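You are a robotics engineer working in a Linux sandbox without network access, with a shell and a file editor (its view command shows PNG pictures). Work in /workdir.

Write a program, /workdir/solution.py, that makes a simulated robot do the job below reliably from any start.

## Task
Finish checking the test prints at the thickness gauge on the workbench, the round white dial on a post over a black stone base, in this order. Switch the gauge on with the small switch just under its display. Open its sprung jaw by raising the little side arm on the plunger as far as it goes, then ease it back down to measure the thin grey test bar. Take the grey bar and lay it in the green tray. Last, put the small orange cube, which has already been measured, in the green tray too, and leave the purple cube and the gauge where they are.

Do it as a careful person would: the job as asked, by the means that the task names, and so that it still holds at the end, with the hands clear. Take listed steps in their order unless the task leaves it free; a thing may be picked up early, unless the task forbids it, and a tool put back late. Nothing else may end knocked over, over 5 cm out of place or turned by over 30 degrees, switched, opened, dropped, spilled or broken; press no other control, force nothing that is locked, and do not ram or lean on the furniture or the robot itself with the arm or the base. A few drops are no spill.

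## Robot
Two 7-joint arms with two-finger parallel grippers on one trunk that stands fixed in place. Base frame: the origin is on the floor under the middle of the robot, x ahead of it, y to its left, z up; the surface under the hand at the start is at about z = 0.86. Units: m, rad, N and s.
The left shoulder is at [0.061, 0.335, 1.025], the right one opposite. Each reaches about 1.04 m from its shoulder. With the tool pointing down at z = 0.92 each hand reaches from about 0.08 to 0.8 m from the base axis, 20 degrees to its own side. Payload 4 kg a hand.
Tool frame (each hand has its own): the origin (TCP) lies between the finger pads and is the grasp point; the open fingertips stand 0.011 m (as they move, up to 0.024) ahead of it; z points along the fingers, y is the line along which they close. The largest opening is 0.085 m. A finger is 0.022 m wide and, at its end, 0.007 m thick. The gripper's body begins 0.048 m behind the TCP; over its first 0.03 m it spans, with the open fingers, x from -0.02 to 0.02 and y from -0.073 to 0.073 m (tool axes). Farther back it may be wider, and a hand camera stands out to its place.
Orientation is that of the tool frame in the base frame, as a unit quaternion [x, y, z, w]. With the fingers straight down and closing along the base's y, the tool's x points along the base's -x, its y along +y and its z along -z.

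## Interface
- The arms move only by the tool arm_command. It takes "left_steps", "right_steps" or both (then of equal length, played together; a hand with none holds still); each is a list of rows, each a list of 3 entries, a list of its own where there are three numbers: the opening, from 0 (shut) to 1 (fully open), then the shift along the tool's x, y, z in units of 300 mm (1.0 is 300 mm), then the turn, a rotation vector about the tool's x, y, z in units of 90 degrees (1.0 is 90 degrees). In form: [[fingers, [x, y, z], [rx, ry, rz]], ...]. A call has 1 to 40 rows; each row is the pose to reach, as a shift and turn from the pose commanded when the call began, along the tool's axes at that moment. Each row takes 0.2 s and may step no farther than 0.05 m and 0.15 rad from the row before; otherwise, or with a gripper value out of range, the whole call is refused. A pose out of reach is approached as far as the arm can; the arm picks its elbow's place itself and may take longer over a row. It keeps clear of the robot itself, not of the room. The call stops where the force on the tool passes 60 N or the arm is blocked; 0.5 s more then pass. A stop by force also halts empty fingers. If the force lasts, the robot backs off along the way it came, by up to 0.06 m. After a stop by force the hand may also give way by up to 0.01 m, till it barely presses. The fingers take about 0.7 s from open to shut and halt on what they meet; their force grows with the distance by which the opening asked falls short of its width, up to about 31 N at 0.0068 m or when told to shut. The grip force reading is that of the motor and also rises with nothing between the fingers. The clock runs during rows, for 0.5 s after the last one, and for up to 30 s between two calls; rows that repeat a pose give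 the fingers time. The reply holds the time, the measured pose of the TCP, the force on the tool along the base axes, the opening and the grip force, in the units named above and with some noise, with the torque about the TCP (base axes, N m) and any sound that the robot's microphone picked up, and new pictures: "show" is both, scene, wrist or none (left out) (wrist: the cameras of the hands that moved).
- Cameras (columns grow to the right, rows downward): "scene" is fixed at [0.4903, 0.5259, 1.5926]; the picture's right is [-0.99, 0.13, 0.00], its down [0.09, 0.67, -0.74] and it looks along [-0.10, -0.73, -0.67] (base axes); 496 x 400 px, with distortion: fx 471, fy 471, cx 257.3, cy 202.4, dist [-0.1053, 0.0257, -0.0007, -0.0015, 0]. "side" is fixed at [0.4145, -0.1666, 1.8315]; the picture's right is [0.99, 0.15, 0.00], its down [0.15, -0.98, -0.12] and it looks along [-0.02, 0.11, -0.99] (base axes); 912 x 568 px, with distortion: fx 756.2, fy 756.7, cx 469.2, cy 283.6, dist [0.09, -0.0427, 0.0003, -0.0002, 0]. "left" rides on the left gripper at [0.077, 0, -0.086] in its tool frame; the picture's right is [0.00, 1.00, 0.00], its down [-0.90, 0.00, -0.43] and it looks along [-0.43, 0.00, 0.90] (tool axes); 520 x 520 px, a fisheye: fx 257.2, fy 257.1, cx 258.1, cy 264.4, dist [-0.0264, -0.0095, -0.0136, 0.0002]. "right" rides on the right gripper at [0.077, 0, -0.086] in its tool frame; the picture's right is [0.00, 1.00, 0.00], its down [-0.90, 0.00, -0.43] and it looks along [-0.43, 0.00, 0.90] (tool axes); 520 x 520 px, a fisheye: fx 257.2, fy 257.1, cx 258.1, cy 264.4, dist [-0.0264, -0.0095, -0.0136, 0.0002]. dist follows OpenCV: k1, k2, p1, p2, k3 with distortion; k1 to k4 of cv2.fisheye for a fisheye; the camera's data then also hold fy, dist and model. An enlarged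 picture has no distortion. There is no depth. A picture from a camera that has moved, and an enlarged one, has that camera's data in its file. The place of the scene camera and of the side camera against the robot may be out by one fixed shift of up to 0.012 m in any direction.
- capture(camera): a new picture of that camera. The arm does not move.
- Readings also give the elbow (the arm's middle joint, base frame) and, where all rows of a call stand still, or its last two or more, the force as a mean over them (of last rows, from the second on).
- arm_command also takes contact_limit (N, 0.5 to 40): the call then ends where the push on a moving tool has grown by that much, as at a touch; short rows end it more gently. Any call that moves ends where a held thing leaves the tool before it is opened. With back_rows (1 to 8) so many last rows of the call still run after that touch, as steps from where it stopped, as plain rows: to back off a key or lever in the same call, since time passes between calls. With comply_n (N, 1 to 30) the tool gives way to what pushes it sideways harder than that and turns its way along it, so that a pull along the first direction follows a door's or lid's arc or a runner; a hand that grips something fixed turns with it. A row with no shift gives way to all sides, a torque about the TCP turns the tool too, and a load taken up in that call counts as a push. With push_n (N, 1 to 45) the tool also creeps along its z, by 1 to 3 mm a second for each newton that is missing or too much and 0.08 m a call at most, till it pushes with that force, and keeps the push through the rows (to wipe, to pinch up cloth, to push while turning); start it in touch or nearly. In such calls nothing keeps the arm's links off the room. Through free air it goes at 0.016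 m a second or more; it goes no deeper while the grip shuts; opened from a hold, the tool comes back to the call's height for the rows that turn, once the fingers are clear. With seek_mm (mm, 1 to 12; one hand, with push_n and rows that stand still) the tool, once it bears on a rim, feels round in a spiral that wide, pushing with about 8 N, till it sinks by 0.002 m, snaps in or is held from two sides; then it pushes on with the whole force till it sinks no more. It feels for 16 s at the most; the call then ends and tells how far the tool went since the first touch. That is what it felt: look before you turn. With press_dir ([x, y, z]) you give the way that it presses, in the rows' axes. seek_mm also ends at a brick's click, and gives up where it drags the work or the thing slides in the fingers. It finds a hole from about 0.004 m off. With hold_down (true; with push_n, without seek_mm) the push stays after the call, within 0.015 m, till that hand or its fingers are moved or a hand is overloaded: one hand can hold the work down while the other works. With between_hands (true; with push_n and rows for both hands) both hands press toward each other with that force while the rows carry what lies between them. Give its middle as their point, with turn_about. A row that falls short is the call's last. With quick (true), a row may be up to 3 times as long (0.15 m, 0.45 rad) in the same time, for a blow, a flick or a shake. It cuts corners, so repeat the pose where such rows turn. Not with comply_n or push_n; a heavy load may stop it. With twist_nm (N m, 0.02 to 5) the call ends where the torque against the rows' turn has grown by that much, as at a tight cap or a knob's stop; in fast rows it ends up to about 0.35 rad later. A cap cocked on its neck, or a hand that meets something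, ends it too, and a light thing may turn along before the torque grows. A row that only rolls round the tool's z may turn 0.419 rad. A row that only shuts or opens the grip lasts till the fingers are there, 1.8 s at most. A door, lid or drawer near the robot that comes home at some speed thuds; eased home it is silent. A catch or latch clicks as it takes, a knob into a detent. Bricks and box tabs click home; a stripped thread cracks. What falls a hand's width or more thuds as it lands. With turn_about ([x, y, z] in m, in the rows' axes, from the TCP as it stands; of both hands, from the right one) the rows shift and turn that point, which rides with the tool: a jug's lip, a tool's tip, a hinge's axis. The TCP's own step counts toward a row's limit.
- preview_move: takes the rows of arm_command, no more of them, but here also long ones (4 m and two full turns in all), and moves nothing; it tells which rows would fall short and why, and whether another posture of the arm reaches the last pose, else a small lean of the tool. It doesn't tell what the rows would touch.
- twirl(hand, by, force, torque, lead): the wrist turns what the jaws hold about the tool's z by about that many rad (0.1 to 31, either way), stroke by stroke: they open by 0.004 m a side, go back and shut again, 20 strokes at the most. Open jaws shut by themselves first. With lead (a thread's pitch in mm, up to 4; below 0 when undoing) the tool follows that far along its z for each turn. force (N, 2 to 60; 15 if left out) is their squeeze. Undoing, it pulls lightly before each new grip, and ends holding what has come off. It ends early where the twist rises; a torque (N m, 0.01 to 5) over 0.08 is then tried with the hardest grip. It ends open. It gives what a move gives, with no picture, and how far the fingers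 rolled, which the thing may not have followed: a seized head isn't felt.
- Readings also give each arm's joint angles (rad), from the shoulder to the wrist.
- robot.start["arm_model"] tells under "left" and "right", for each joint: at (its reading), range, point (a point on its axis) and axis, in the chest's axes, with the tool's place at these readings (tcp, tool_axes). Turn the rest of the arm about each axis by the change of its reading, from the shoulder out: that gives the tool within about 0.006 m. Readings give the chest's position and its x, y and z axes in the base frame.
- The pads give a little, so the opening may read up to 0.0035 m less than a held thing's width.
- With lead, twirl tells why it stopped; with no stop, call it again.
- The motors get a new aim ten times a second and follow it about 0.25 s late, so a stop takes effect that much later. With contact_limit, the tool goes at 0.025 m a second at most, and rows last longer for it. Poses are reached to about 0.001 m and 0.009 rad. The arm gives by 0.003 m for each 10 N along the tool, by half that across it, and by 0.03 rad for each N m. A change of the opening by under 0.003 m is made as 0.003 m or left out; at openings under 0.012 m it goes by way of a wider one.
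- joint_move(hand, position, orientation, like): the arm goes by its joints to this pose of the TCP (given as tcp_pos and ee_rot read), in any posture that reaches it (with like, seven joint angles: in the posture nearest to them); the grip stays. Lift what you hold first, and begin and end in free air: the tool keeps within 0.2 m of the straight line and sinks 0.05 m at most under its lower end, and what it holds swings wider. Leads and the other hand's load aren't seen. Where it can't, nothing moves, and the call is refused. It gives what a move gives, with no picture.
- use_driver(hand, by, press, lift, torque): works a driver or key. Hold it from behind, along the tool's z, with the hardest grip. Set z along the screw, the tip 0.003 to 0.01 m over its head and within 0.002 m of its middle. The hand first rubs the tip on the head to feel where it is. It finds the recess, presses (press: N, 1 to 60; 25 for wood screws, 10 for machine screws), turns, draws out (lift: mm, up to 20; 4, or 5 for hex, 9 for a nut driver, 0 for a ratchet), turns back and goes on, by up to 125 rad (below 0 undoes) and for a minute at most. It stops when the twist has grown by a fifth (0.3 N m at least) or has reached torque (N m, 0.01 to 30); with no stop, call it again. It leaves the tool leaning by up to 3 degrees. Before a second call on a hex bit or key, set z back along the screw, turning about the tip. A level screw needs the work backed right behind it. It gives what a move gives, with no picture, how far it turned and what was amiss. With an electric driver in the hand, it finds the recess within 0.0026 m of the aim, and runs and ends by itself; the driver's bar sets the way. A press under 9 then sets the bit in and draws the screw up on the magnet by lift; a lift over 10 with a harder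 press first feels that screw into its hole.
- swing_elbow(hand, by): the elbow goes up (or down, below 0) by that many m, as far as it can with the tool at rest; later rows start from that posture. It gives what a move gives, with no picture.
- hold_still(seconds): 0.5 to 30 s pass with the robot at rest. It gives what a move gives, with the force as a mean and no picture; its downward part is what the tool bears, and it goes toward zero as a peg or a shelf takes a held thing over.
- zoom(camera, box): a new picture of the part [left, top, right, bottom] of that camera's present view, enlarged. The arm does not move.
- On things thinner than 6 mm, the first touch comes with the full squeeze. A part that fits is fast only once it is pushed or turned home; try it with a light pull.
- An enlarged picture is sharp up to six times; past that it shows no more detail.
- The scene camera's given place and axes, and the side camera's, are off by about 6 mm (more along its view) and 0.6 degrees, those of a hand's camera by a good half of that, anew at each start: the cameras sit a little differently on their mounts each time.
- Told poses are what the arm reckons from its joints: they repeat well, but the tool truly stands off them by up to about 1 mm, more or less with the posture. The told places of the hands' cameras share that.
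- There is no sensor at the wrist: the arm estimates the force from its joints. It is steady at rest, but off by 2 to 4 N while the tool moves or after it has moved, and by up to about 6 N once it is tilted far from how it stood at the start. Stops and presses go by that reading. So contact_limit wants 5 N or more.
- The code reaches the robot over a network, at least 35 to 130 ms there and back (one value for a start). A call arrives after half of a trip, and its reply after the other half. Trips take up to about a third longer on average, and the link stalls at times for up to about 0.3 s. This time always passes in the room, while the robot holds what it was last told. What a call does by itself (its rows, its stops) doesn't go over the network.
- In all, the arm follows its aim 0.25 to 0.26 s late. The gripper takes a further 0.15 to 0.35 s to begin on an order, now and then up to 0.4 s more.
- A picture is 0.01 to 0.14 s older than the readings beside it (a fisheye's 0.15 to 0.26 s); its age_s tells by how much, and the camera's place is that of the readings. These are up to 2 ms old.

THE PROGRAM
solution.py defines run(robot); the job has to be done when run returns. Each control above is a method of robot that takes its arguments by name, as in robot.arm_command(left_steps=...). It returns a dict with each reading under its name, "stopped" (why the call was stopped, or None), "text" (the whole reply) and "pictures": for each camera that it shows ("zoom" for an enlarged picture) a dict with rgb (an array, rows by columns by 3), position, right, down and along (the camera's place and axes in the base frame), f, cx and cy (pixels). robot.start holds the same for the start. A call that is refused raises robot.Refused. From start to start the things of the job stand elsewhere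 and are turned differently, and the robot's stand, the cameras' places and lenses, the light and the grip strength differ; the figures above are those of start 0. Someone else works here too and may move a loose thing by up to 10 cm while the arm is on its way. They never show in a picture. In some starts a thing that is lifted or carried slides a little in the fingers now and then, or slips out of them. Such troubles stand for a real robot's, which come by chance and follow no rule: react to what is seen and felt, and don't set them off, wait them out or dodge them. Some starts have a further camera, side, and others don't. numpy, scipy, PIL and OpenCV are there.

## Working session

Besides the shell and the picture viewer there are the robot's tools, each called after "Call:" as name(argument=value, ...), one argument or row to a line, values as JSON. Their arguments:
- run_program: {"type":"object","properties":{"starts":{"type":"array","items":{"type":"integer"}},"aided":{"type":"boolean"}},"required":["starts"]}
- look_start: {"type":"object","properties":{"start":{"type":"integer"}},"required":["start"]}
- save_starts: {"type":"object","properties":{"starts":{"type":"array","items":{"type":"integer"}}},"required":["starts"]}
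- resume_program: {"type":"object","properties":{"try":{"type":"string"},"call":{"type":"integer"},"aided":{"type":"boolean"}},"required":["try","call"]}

Start 0 reads:
clock: 0.0
left_tcp_pos: [0.441, 0.1306, 1.1362]
left_ee_rot: [0.0, 1.0, 0.0, 0.0]
left_wrist_force: [0.0, 0.0, 0.0]
left_torque: [0.0, 0.0, 0.0]
left_finger_gap: 0.0853
left_grasp_force: 0.0
left_joint angles: [0.197, 0.309, -0.421, 1.227, 0.124, 1.63, 2.55]
left_elbow: [0.184, 0.311, 1.426]
right_tcp_pos: [0.3077, -0.2162, 1.2267]
right_ee_rot: [0.001, 1.0, 0.0, 0.0]
right_wrist_force: [0.0, 0.0, 0.0]
right_torque: [0.0, 0.0, 0.0]
right_finger_gap: 0.0853
right_grasp_force: 0.0
right_joint angles: [1.433, -0.14, 0.831, 1.361, 0.108, 1.873, 2.567]
right_elbow: [0.0601, -0.385, 1.4421]
chest position: [0.0, 0.0, 1.0249]
chest axes: [[1.0, -0.0004, 0.0], [0.0004, 1.0, 0.0], [0.0, 0.0, 1.0]]
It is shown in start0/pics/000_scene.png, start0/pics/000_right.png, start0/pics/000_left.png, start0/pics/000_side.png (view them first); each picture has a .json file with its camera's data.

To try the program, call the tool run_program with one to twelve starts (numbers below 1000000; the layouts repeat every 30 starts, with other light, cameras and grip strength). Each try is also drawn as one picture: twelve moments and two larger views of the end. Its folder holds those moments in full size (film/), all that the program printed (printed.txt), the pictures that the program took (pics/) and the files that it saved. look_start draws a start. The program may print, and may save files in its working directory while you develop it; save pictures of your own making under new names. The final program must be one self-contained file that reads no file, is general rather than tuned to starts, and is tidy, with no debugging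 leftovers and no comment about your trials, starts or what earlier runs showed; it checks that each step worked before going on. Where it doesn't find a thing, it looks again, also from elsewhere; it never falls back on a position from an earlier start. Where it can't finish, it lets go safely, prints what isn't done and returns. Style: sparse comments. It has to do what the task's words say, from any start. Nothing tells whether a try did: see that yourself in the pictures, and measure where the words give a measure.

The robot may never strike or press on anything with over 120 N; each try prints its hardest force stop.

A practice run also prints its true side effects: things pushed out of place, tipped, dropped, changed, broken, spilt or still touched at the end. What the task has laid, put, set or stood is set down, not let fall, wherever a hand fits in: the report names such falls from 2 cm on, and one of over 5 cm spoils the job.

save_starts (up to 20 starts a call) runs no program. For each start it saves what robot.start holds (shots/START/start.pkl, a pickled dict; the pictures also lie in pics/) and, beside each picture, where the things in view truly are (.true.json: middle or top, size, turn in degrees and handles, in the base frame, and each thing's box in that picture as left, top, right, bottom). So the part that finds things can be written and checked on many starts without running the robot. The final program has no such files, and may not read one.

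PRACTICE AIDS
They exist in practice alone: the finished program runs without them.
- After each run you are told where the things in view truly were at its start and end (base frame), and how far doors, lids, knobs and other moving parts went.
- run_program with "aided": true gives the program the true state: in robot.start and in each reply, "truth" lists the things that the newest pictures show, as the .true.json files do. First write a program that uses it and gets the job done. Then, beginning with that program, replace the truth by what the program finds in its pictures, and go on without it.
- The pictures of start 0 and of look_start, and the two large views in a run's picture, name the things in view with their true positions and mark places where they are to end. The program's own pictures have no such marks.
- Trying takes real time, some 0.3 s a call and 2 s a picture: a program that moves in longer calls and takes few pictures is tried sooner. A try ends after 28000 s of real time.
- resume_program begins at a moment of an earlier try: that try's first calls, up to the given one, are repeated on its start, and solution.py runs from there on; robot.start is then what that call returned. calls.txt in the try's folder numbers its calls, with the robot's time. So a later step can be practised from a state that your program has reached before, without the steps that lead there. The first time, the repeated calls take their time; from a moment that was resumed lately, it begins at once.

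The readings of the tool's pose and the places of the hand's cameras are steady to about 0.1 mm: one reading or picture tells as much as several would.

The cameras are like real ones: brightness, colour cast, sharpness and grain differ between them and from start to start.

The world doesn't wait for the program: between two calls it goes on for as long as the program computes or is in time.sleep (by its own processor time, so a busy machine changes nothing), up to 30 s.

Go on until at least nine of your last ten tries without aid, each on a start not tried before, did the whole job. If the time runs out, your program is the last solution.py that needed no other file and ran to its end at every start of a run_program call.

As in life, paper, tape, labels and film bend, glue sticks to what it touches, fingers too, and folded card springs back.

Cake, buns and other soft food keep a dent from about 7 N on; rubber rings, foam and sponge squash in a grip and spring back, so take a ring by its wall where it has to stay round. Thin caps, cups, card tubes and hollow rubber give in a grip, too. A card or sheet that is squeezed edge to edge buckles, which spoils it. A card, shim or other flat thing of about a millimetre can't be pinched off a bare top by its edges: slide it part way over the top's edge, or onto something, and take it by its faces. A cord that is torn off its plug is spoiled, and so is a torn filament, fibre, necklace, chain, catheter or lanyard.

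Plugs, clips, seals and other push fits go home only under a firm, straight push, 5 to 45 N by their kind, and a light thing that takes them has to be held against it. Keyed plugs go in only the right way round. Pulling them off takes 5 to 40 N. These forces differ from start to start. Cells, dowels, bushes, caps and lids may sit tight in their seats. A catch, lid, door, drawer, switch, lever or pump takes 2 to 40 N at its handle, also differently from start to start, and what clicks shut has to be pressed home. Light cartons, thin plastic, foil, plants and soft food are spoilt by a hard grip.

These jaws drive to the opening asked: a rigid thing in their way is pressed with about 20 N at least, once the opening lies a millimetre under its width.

```bash
cd /workdir; ls -laR . | head -60; for f in start0/pics/*.json; do echo $f; cat $f; echo; done; nproc; python3 -c "import cv2, scipy, numpy; print(cv2.__version__, scipy.__version__, numpy.__version__)"; pip list 2>/dev/null
```

```text
.:
total 16
drwxr-xr-x  4 agent agent 4096 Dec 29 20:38 .
drwxr-xr-x 22 root  root  4096 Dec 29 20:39 ..
drwxr-xr-x  2 agent agent 4096 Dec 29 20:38 pics
drwxr-xr-x  3 agent agent 4096 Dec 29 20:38 start0

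./pics:
total 8
drwxr-xr-x 2 agent agent 4096 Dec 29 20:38 .
drwxr-xr-x 4 agent agent 4096 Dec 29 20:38 ..

./start0:
total 12
drwxr-xr-x 3 agent agent 4096 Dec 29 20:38 .
drwxr-xr-x 4 agent agent 4096 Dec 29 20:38 ..
drwxr-xr-x 2 agent agent 4096 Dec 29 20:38 pics

./start0/pics:
total 1716
drwxr-xr-x 2 agent agent   4096 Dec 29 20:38 .
drwxr-xr-x 3 agent agent   4096 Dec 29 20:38 ..
-rw-r--r-- 1 agent agent    273 Jan  1  1970 000_left.json
-rw-r--r-- 1 agent agent 384511 Jan  1  1970 000_left.png
-rw-r--r-- 1 agent agent    274 Jan  1  1970 000_right.json
-rw-r--r-- 1 agent agent 384302 Jan  1  1970 000_right.png
-rw-r--r-- 1 agent agent    277 Jan  1  1970 000_scene.json
-rw-r--r-- 1 agent agent 322381 Jan  1  1970 000_scene.png
-rw-r--r-- 1 agent agent    274 Jan  1  1970 000_side.json
-rw-r--r-- 1 agent agent 635322 Jan  1  1970 000_side.png
start0/pics/000_left.json
{"position": [0.3636, 0.1306, 1.2227], "right": [0.0003, 1.0, 0.0009], "down": [0.9026, -0.0007, 0.4307], "along": [0.4307, 0.0006, -0.9026], "f": 257.2, "cx": 258.1, "cy": 264.4, "fy": 257.1, "dist": [-0.0264, -0.0095, -0.0136, 0.0002], "model": "fisheye", "age_s": 0.235}
start0/pics/000_right.json
{"position": [0.2318, -0.2168, 1.3115], "right": [0.0007, 1.0, 0.0004], "down": [0.9029, -0.0007, 0.4298], "along": [0.4298, 0.0001, -0.9029], "f": 257.2, "cx": 258.1, "cy": 264.4, "fy": 257.1, "dist": [-0.0264, -0.0095, -0.0136, 0.0002], "model": "fisheye", "age_s": 0.193}
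start0/pics/000_scene.json
{"position": [0.4903, 0.5259, 1.5926], "right": [-0.9911, 0.1328, 0.0], "down": [0.0891, 0.6651, -0.7414], "along": [-0.0985, -0.7348, -0.6711], "f": 471.0, "cx": 257.3, "cy": 202.4, "fy": 471.0, "dist": [-0.1053, 0.0257, -0.0007, -0.0015, 0], "model": "radial", "age_s": 0.11}
start0/pics/000_side.json
{"position": [0.4145, -0.1666, 1.8315], "right": [0.9892, 0.1467, 0.0], "down": [0.1457, -0.9825, -0.1161], "along": [-0.017, 0.1149, -0.9932], "f": 756.2, "cx": 469.2, "cy": 283.6, "fy": 756.7, "dist": [0.09, -0.0427, 0.0003, -0.0002, 0], "model": "radial", "age_s": 0.074}
2
4.12.0 1.16.1 2.3.5
```

View /workdir/start0/pics/000_scene.png

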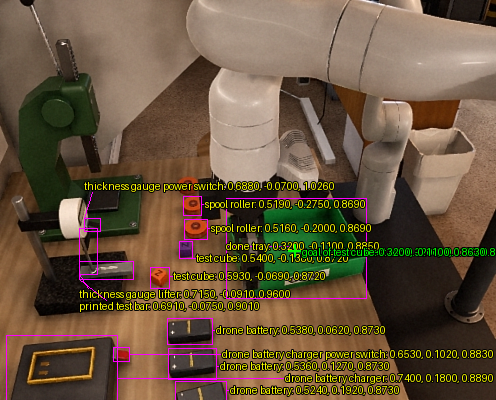

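View /workdir/start0/pics/000_side.png

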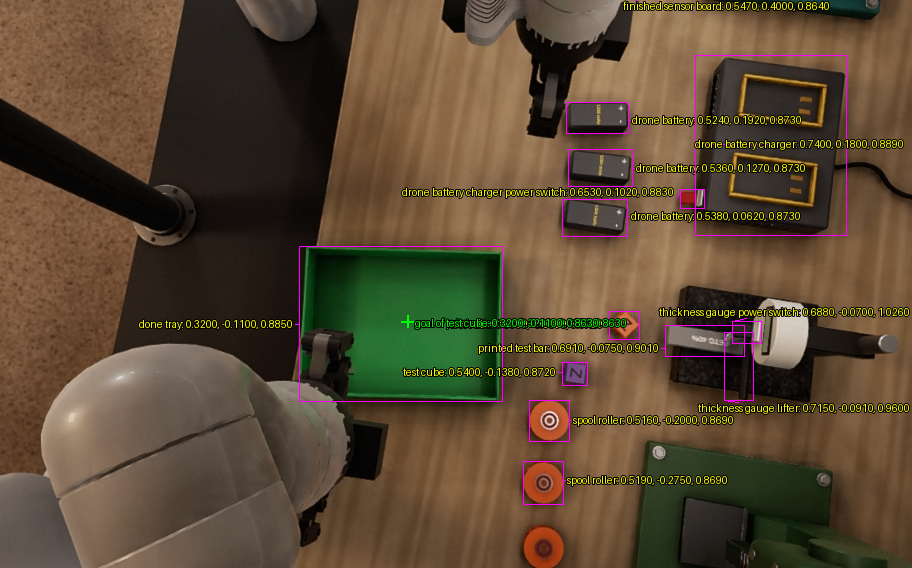

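View /workdir/start0/pics/000_left.png

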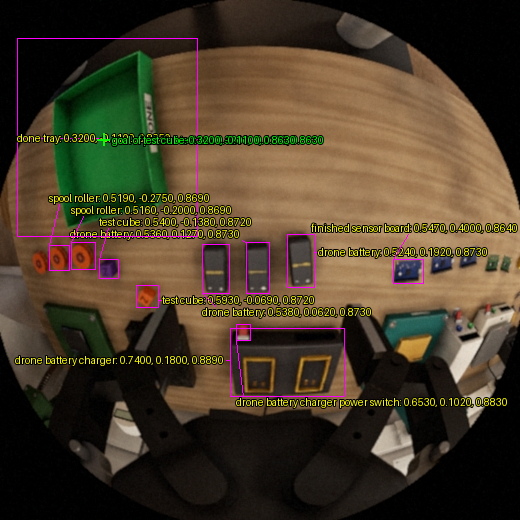

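View /workdir/start0/pics/000_right.png

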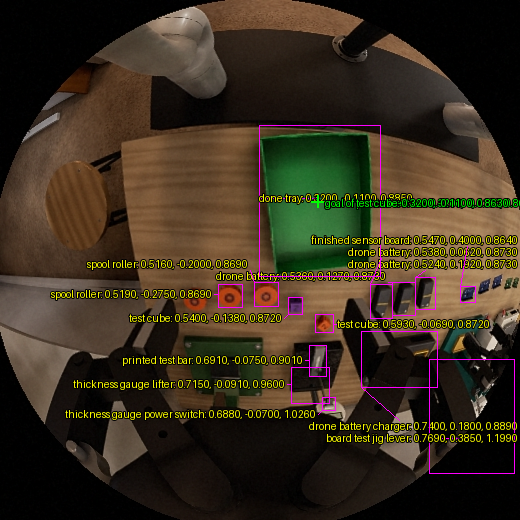

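Call:
save_starts(
  starts=[0,1,2,3,4,5,6,7,8,9,10,11,12,13,14,15,16,17,18,19],
)

```text
shots/0: start.pkl, pics/000_scene.true.json, pics/000_right.true.json, pics/000_left.true.json, pics/000_side.true.json
shots/1: start.pkl, pics/000_scene.true.json, pics/000_right.true.json, pics/000_left.true.json, pics/000_side.true.json
shots/2: start.pkl, pics/000_scene.true.json, pics/000_right.true.json, pics/000_left.true.json, pics/000_side.true.json
shots/3: start.pkl, pics/000_scene.true.json, pics/000_right.true.json, pics/000_left.true.json, pics/000_side.true.json
shots/4: start.pkl, pics/000_scene.true.json, pics/000_right.true.json, pics/000_left.true.json, pics/000_side.true.json
shots/5: start.pkl, pics/000_scene.true.json, pics/000_right.true.json, pics/000_left.true.json, pics/000_side.true.json
shots/6: start.pkl, pics/000_scene.true.json, pics/000_right.true.json, pics/000_left.true.json, pics/000_side.true.json
shots/7: start.pkl, pics/000_scene.true.json, pics/000_right.true.json, pics/000_left.true.json, pics/000_side.true.json
shots/8: start.pkl, pics/000_scene.true.json, pics/000_right.true.json, pics/000_left.true.json, pics/000_side.true.json
shots/9: start.pkl, pics/000_scene.true.json, pics/000_right.true.json, pics/000_left.true.json, pics/000_side.true.json
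shots/10: start.pkl, pics/000_scene.true.json, pics/000_right.true.json, pics/000_left.true.json, pics/000_side.true.json
shots/11: start.pkl, pics/000_scene.true.json, pics/000_right.true.json, pics/000_left.true.json, pics/000_side.true.json
shots/12: start.pkl, pics/000_scene.true.json, pics/000_right.true.json, pics/000_left.true.json, pics/000_side.true.json
shots/13: start.pkl, pics/000_scene.true.json, pics/000_right.true.json, pics/000_left.true.json, pics/000_side.true.json
shots/14: start.pkl, pics/000_scene.true.json, pics/000_right.true.json, pics/000_left.true.json, pics/000_side.true.json
shots/15: start.pkl, pics/000_scene.true.json, pics/000_right.true.json, pics/000_left.true.json, pics/000_side.true.json
shots/16: start.pkl, pics/000_scene.true.json, pics/000_right.true.json, pics/000_left.true.json, pics/000_side.true.json
shots/17: start.pkl, pics/000_scene.true.json, pics/000_right.true.json, pics/000_left.true.json, pics/000_side.true.json
shots/18: start.pkl, pics/000_scene.true.json, pics/000_right.true.json, pics/000_left.true.json, pics/000_side.true.json
shots/19: start.pkl, pics/000_scene.true.json, pics/000_right.true.json, pics/000_left.true.json, pics/000_side.true.json
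```

```bash
cd /workdir; ls -R shots/0 shots/1; cat shots/0/pics/000_side.true.json; echo; python3 -c "
import pickle
d=pickle.load(open('shots/0/start.pkl','rb'))
for k,v in d.items():
    if k=='pictures':
        for c,p in v.items():
            print(c,{a:(b if a!='rgb' else b.shape) for a,b in p.items()})
    else: print(k,repr(v))
"
```

```text
shots/0:
pics
start.pkl

shots/0/pics:
000_left.json
000_left.png
000_left.true.json
000_right.json
000_right.png
000_right.true.json
000_scene.json
000_scene.png
000_scene.true.json
000_side.json
000_side.png
000_side.true.json

shots/1:
pics
start.pkl

shots/1/pics:
000_left.json
000_left.png
000_left.true.json
000_right.json
000_right.png
000_right.true.json
000_scene.json
000_scene.png
000_scene.true.json
000_side.json
000_side.png
000_side.true.json
{"time_s": 0.0, "things": [{"name": "thickness gauge power switch", "centre": [0.688, -0.07, 1.026], "handles": [[0.682, -0.07, 1.023]], "moves": "turns", "axis": [0.0, 1.0, 0.0], "pivot": [0.7, -0.07, 1.031], "now": -24.0, "shut_open": [-24.0, 24.0], "box": [732, 321, 761, 343]}, {"name": "thickness gauge lifter", "centre": [0.715, -0.091, 0.96], "handles": [[0.715, -0.12, 0.966]], "moves": "slides", "axis": [0.0, 0.0, 1.0], "now": 0.0115, "shut_open": [0.0, 0.05], "box": [724, 332, 753, 400]}, {"name": "printed test bar", "centre": [0.691, -0.075, 0.901], "size": [0.1, 0.024, 0.012], "yaw": 180.0, "tilt": 0, "foot_top_z": [0.895, 0.907], "box": [665, 325, 744, 356]}, {"name": "done tray", "top": [0.32, -0.11, 0.863], "size": [0.228, 0.168], "yaw": -173.0}, {"name": "test cube", "centre": [0.593, -0.069, 0.872], "size": [0.025, 0.025, 0.025], "yaw": -38.0, "tilt": 0, "foot_top_z": [0.86, 0.885], "box": [609, 311, 639, 339]}, {"name": "drone battery", "centre": [0.536, 0.127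, 0.873], "size": [0.034, 0.076, 0.026], "yaw": -88.0, "tilt": 0, "foot_top_z": [0.86, 0.886], "box": [568, 149, 632, 186]}, {"name": "drone battery", "centre": [0.524, 0.192, 0.873], "size": [0.034, 0.076, 0.026], "yaw": -82.0, "tilt": 0, "foot_top_z": [0.86, 0.886], "box": [566, 102, 628, 133]}, {"name": "drone battery", "centre": [0.538, 0.062, 0.873], "size": [0.034, 0.076, 0.026], "yaw": -90.0, "tilt": 0, "foot_top_z": [0.86, 0.886], "box": [562, 199, 627, 236]}, {"name": "drone battery charger power switch", "centre": [0.653, 0.102, 0.883], "handles": [[0.647, 0.102, 0.88]], "moves": "turns", "axis": [0.0, 1.0, 0.0], "pivot": [0.665, 0.102, 0.888], "now": -24.0, "shut_open": [-24.0, 24.0], "box": [680, 189, 704, 208]}, {"name": "done tray", "centre": [0.32, -0.11, 0.885], "size": [0.24, 0.18, 0.05], "yaw": -173.0, "tilt": 0, "foot_top_z": [0.86, 0.91], "box": [299, 246, 502, 401]}, {"name": "test cube", "centre": [0.54, -0.138, 0.872], "size": [0.025, 0.025, 0.025], "yaw": -90.0, "tilt": 0, "foot_top_z": [0.86, 0.885], "box": [562, 362, 587, 385]}, {"name": "drone battery charger", "centre": [0.74, 0.18, 0.889], "size": [0.2, 0.15, 0.058], "yaw": -90.0, "tilt": 0, "foot_top_z": [0.86, 0.918], "box": [695, 55, 846, 235]}, {"name": "finished sensor board", "centre": [0.547, 0.4, 0.864], "size": [0.06, 0.042, 0.009], "yaw": -85.0, "tilt": 0, "foot_top_z": [0.86, 0.869], "box": [623, -7, 649, -5]}, {"name": "spool roller", "centre": [0.516, -0.2, 0.869], "size": [0.048, 0.048, 0.018], "yaw": -94.0, "tilt": 0, "foot_top_z": [0.86, 0.878], "box": [529, 400, 569, 441]}, {"name": "board test jig lever", "centre": [0.769, 0.385, 1.199], "handles": [[0.78, 0.365, 1.265]], "moves": "turns", "axis": [0.0, -1.0, 0.0], "pivot": [0.75, 0.41, 1.085], "now": -0.0, "shut_open": [0.0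, 95.0]}, {"name": "spool roller", "centre": [0.519, -0.275, 0.869], "size": [0.048, 0.048, 0.018], "yaw": -96.0, "tilt": 0, "foot_top_z": [0.86, 0.878], "box": [523, 461, 563, 504]}]}
stopped None
text 'clock: 0.0\nleft_tcp_pos: [0.441, 0.1306, 1.1362]\nleft_ee_rot: [0.0, 1.0, 0.0, 0.0]\nleft_wrist_force: [0.0, 0.0, 0.0]\nleft_torque: [0.0, 0.0, 0.0]\nleft_finger_gap: 0.0853\nleft_grasp_force: 0.0\nleft_joint angles: [0.197, 0.309, -0.421, 1.227, 0.124, 1.63, 2.55]\nleft_elbow: [0.184, 0.311, 1.426]\nright_tcp_pos: [0.3077, -0.2162, 1.2267]\nright_ee_rot: [0.001, 1.0, 0.0, 0.0]\nright_wrist_force: [0.0, 0.0, 0.0]\nright_torque: [0.0, 0.0, 0.0]\nright_finger_gap: 0.0853\nright_grasp_force: 0.0\nright_joint angles: [1.433, -0.14, 0.831, 1.361, 0.108, 1.873, 2.567]\nright_elbow: [0.0601, -0.385, 1.4421]\nchest position: [0.0, 0.0, 1.0249]\nchest axes: [[1.0, -0.0004, 0.0], [0.0004, 1.0, 0.0], [0.0, 0.0, 1.0]]'
clock 0.0
left_tcp_pos [0.441, 0.1306, 1.1362]
left_ee_rot [0.0, 1.0, 0.0, 0.0]
left_wrist_force [0.0, 0.0, 0.0]
left_torque [0.0, 0.0, 0.0]
left_finger_gap 0.0853
left_grasp_force 0.0
left_joint angles [0.197, 0.309, -0.421, 1.227, 0.124, 1.63, 2.55]
left_elbow [0.184, 0.311, 1.426]
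right_tcp_pos [0.3077, -0.2162, 1.2267]
right_ee_rot [0.001, 1.0, 0.0, 0.0]
right_wrist_force [0.0, 0.0, 0.0]
right_torque [0.0, 0.0, 0.0]
right_finger_gap 0.0853
right_grasp_force 0.0
right_joint angles [1.433, -0.14, 0.831, 1.361, 0.108, 1.873, 2.567]
right_elbow [0.0601, -0.385, 1.4421]
chest position [0.0, 0.0, 1.0249]
chest axes [[1.0, -0.0004, 0.0], [0.0004, 1.0, 0.0], [0.0, 0.0, 1.0]]
scene {'position': array([0.4903, 0.5259, 1.5926]), 'right': array([-0.9911,  0.1328,  0.    ]), 'down': array([ 0.0891,  0.6651, -0.7414]), 'along': array([-0.0985, -0.7348, -0.6711]), 'f': 471.0, 'cx': 257.3, 'cy': 202.4, 'fy': 471.0, 'dist': array([-0.1053,  0.0257, -0.0007, -0.0015,  0.    ]), 'model': 'radial', 'age_s': 0.11, 'rgb': (400, 496, 3)}
right {'position': array([ 0.2318, -0.2168,  1.3115]), 'right': array([7.e-04, 1.e+00, 4.e-04]), 'down': array([ 9.029e-01, -7.000e-04,  4.298e-01]), 'along': array([ 4.298e-01,  1.000e-04, -9.029e-01]), 'f': 257.2, 'cx': 258.1, 'cy': 264.4, 'fy': 257.1, 'dist': array([-0.0264, -0.0095, -0.0136,  0.0002]), 'model': 'fisheye', 'age_s': 0.193, 'rgb': (520, 520, 3)}
left {'position': array([0.3636, 0.1306, 1.2227]), 'right': array([3.e-04, 1.e+00, 9.e-04]), 'down': array([ 9.026e-01, -7.000e-04,  4.307e-01]), 'along': array([ 4.307e-01,  6.000e-04, -9.026e-01]), 'f': 257.2, 'cx': 258.1, 'cy': 264.4, 'fy': 257.1, 'dist': array([-0.0264, -0.0095, -0.0136,  0.0002]), 'model': 'fisheye', 'age_s': 0.235, 'rgb': (520, 520, 3)}
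side {'position': array([ 0.4145, -0.1666,  1.8315]), 'right': array([0.9892, 0.1467, 0.    ]), 'down': array([ 0.1457, -0.9825, -0.1161]), 'along': array([-0.017 ,  0.1149, -0.9932]), 'f': 756.2, 'cx': 469.2, 'cy': 283.6, 'fy': 756.7, 'dist': array([ 0.09  , -0.0427,  0.0003, -0.0002,  0.    ]), 'model': 'radial', 'age_s': 0.074, 'rgb': (568, 912, 3)}
arm_model {'left': {'at': [0.19705, 0.30892, -0.4201, 1.22766, 0.12462, 1.62961, 2.5501], 'range': [[-3.05433, 3.05433], [-2.19911, 2.19911], [-3.05433, 3.05433], [0.03491, 2.53073], [-3.05433, 3.05433], [-2.04204, 2.04204], [-3.05433, 3.05433]], 'point': [[0.06, 0.33, -0.1284], [0.0611, 0.3353, 0.0], [0.125, 0.329, 0.2004], [0.1842, 0.3113, 0.4016], [0.3533, 0.19, 0.4148], [0.4409, 0.1308, 0.421], [0.4409, 0.1307, 0.2536]], 'axis': [[0.0, 0.0, -1.0], [0.1957, 0.9807, 0.0], [0.2981, -0.0595, 0.9527], [0.5597, 0.8194, -0.124], [0.8285, -0.5569, 0.0591], [0.5579, 0.8299, 0.0001], [0.0003, -0.0001, -1.0]], 'slides': [False, False, False, False, False, False, False], 'tcp': [0.4409, 0.1306, 0.1115], 'tool_axes': [[-1.0, 0.0004, -0.0003], [0.0004, 1.0, -0.0001], [0.0003, -0.0001, -1.0]]}, 'right': {'at': [1.43222, -0.14015, 0.8306, 1.36205, 0.10821, 1.87344, 2.56668], 'range': [[-3.05433, 3.05433], [-2.19911, 2.19911], [-3.05433, 3.05433], [0.03491, 2.53073], [-3.05433, 3.05433], [-2.04204, 2.04204], [-3.05433, 3.05433]], 'point': [[0.06, -0.33, -0.1284], [0.0653, -0.3307, 0.0], [0.0676, -0.3607, 0.2083], [0.0599, -0.3846, 0.4173], [0.2234, -0.2713, 0.4799], [0.3082, -0.2162, 0.5114], [0.308, -0.2161, 0.344]], 'axis': [[0.0, 0.0, 1.0], [-0.9904, 0.1381, 0.0], [0.0193, 0.1384, -0.9902], [-0.5671, 0.8172, 0.1031], [-0.8016, -0.5187, -0.2974], [-0.5433, 0.8396, 0.0], [0.0005, 0.0004, 1.0]], 'slides': [False, False, False, False, False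, False, False], 'tcp': [0.3079, -0.2162, 0.2019], 'tool_axes': [[-1.0, 0.0006, 0.0005], [0.0006, 1.0, -0.0004], [-0.0005, -0.0004, -1.0]]}}
```

Call:
save_starts(
  starts=[20,21,22,23,24,25,26,27,28,29,30,31,32,33,34,35,36,37,38,39],
)

```text
shots/20: start.pkl, pics/000_scene.true.json, pics/000_right.true.json, pics/000_left.true.json, pics/000_side.true.json
shots/21: start.pkl, pics/000_scene.true.json, pics/000_right.true.json, pics/000_left.true.json, pics/000_side.true.json
shots/22: start.pkl, pics/000_scene.true.json, pics/000_right.true.json, pics/000_left.true.json, pics/000_side.true.json
shots/23: start.pkl, pics/000_scene.true.json, pics/000_right.true.json, pics/000_left.true.json, pics/000_side.true.json
shots/24: start.pkl, pics/000_scene.true.json, pics/000_right.true.json, pics/000_left.true.json, pics/000_side.true.json
shots/25: start.pkl, pics/000_scene.true.json, pics/000_right.true.json, pics/000_left.true.json, pics/000_side.true.json
shots/26: start.pkl, pics/000_scene.true.json, pics/000_right.true.json, pics/000_left.true.json, pics/000_side.true.json
shots/27: start.pkl, pics/000_scene.true.json, pics/000_right.true.json, pics/000_left.true.json, pics/000_side.true.json
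shots/28: start.pkl, pics/000_scene.true.json, pics/000_right.true.json, pics/000_left.true.json, pics/000_side.true.json
shots/29: start.pkl, pics/000_scene.true.json, pics/000_right.true.json, pics/000_left.true.json, pics/000_side.true.json
shots/30: start.pkl, pics/000_scene.true.json, pics/000_right.true.json, pics/000_left.true.json, pics/000_side.true.json
shots/31: start.pkl, pics/000_scene.true.json, pics/000_right.true.json, pics/000_left.true.json, pics/000_side.true.json
shots/32: start.pkl, pics/000_scene.true.json, pics/000_right.true.json, pics/000_left.true.json, pics/000_side.true.json
shots/33: start.pkl, pics/000_scene.true.json, pics/000_right.true.json, pics/000_left.true.json, pics/000_side.true.json
shots/34: start.pkl, pics/000_scene.true.json, pics/000_right.true.json, pics/000_left.true.json, pics/000_side.true.json
shots/35: start.pkl, pics/000_scene.true.json, pics/000_right.true.json, pics/000_left.true.json, pics/000_side.true.json
shots/36: start.pkl, pics/000_scene.true.json, pics/000_right.true.json, pics/000_left.true.json, pics/000_side.true.json
shots/37: start.pkl, pics/000_scene.true.json, pics/000_right.true.json, pics/000_left.true.json, pics/000_side.true.json
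shots/38: start.pkl, pics/000_scene.true.json, pics/000_right.true.json, pics/000_left.true.json, pics/000_side.true.json
shots/39: start.pkl, pics/000_scene.true.json, pics/000_right.true.json, pics/000_left.true.json, pics/000_side.true.json
```

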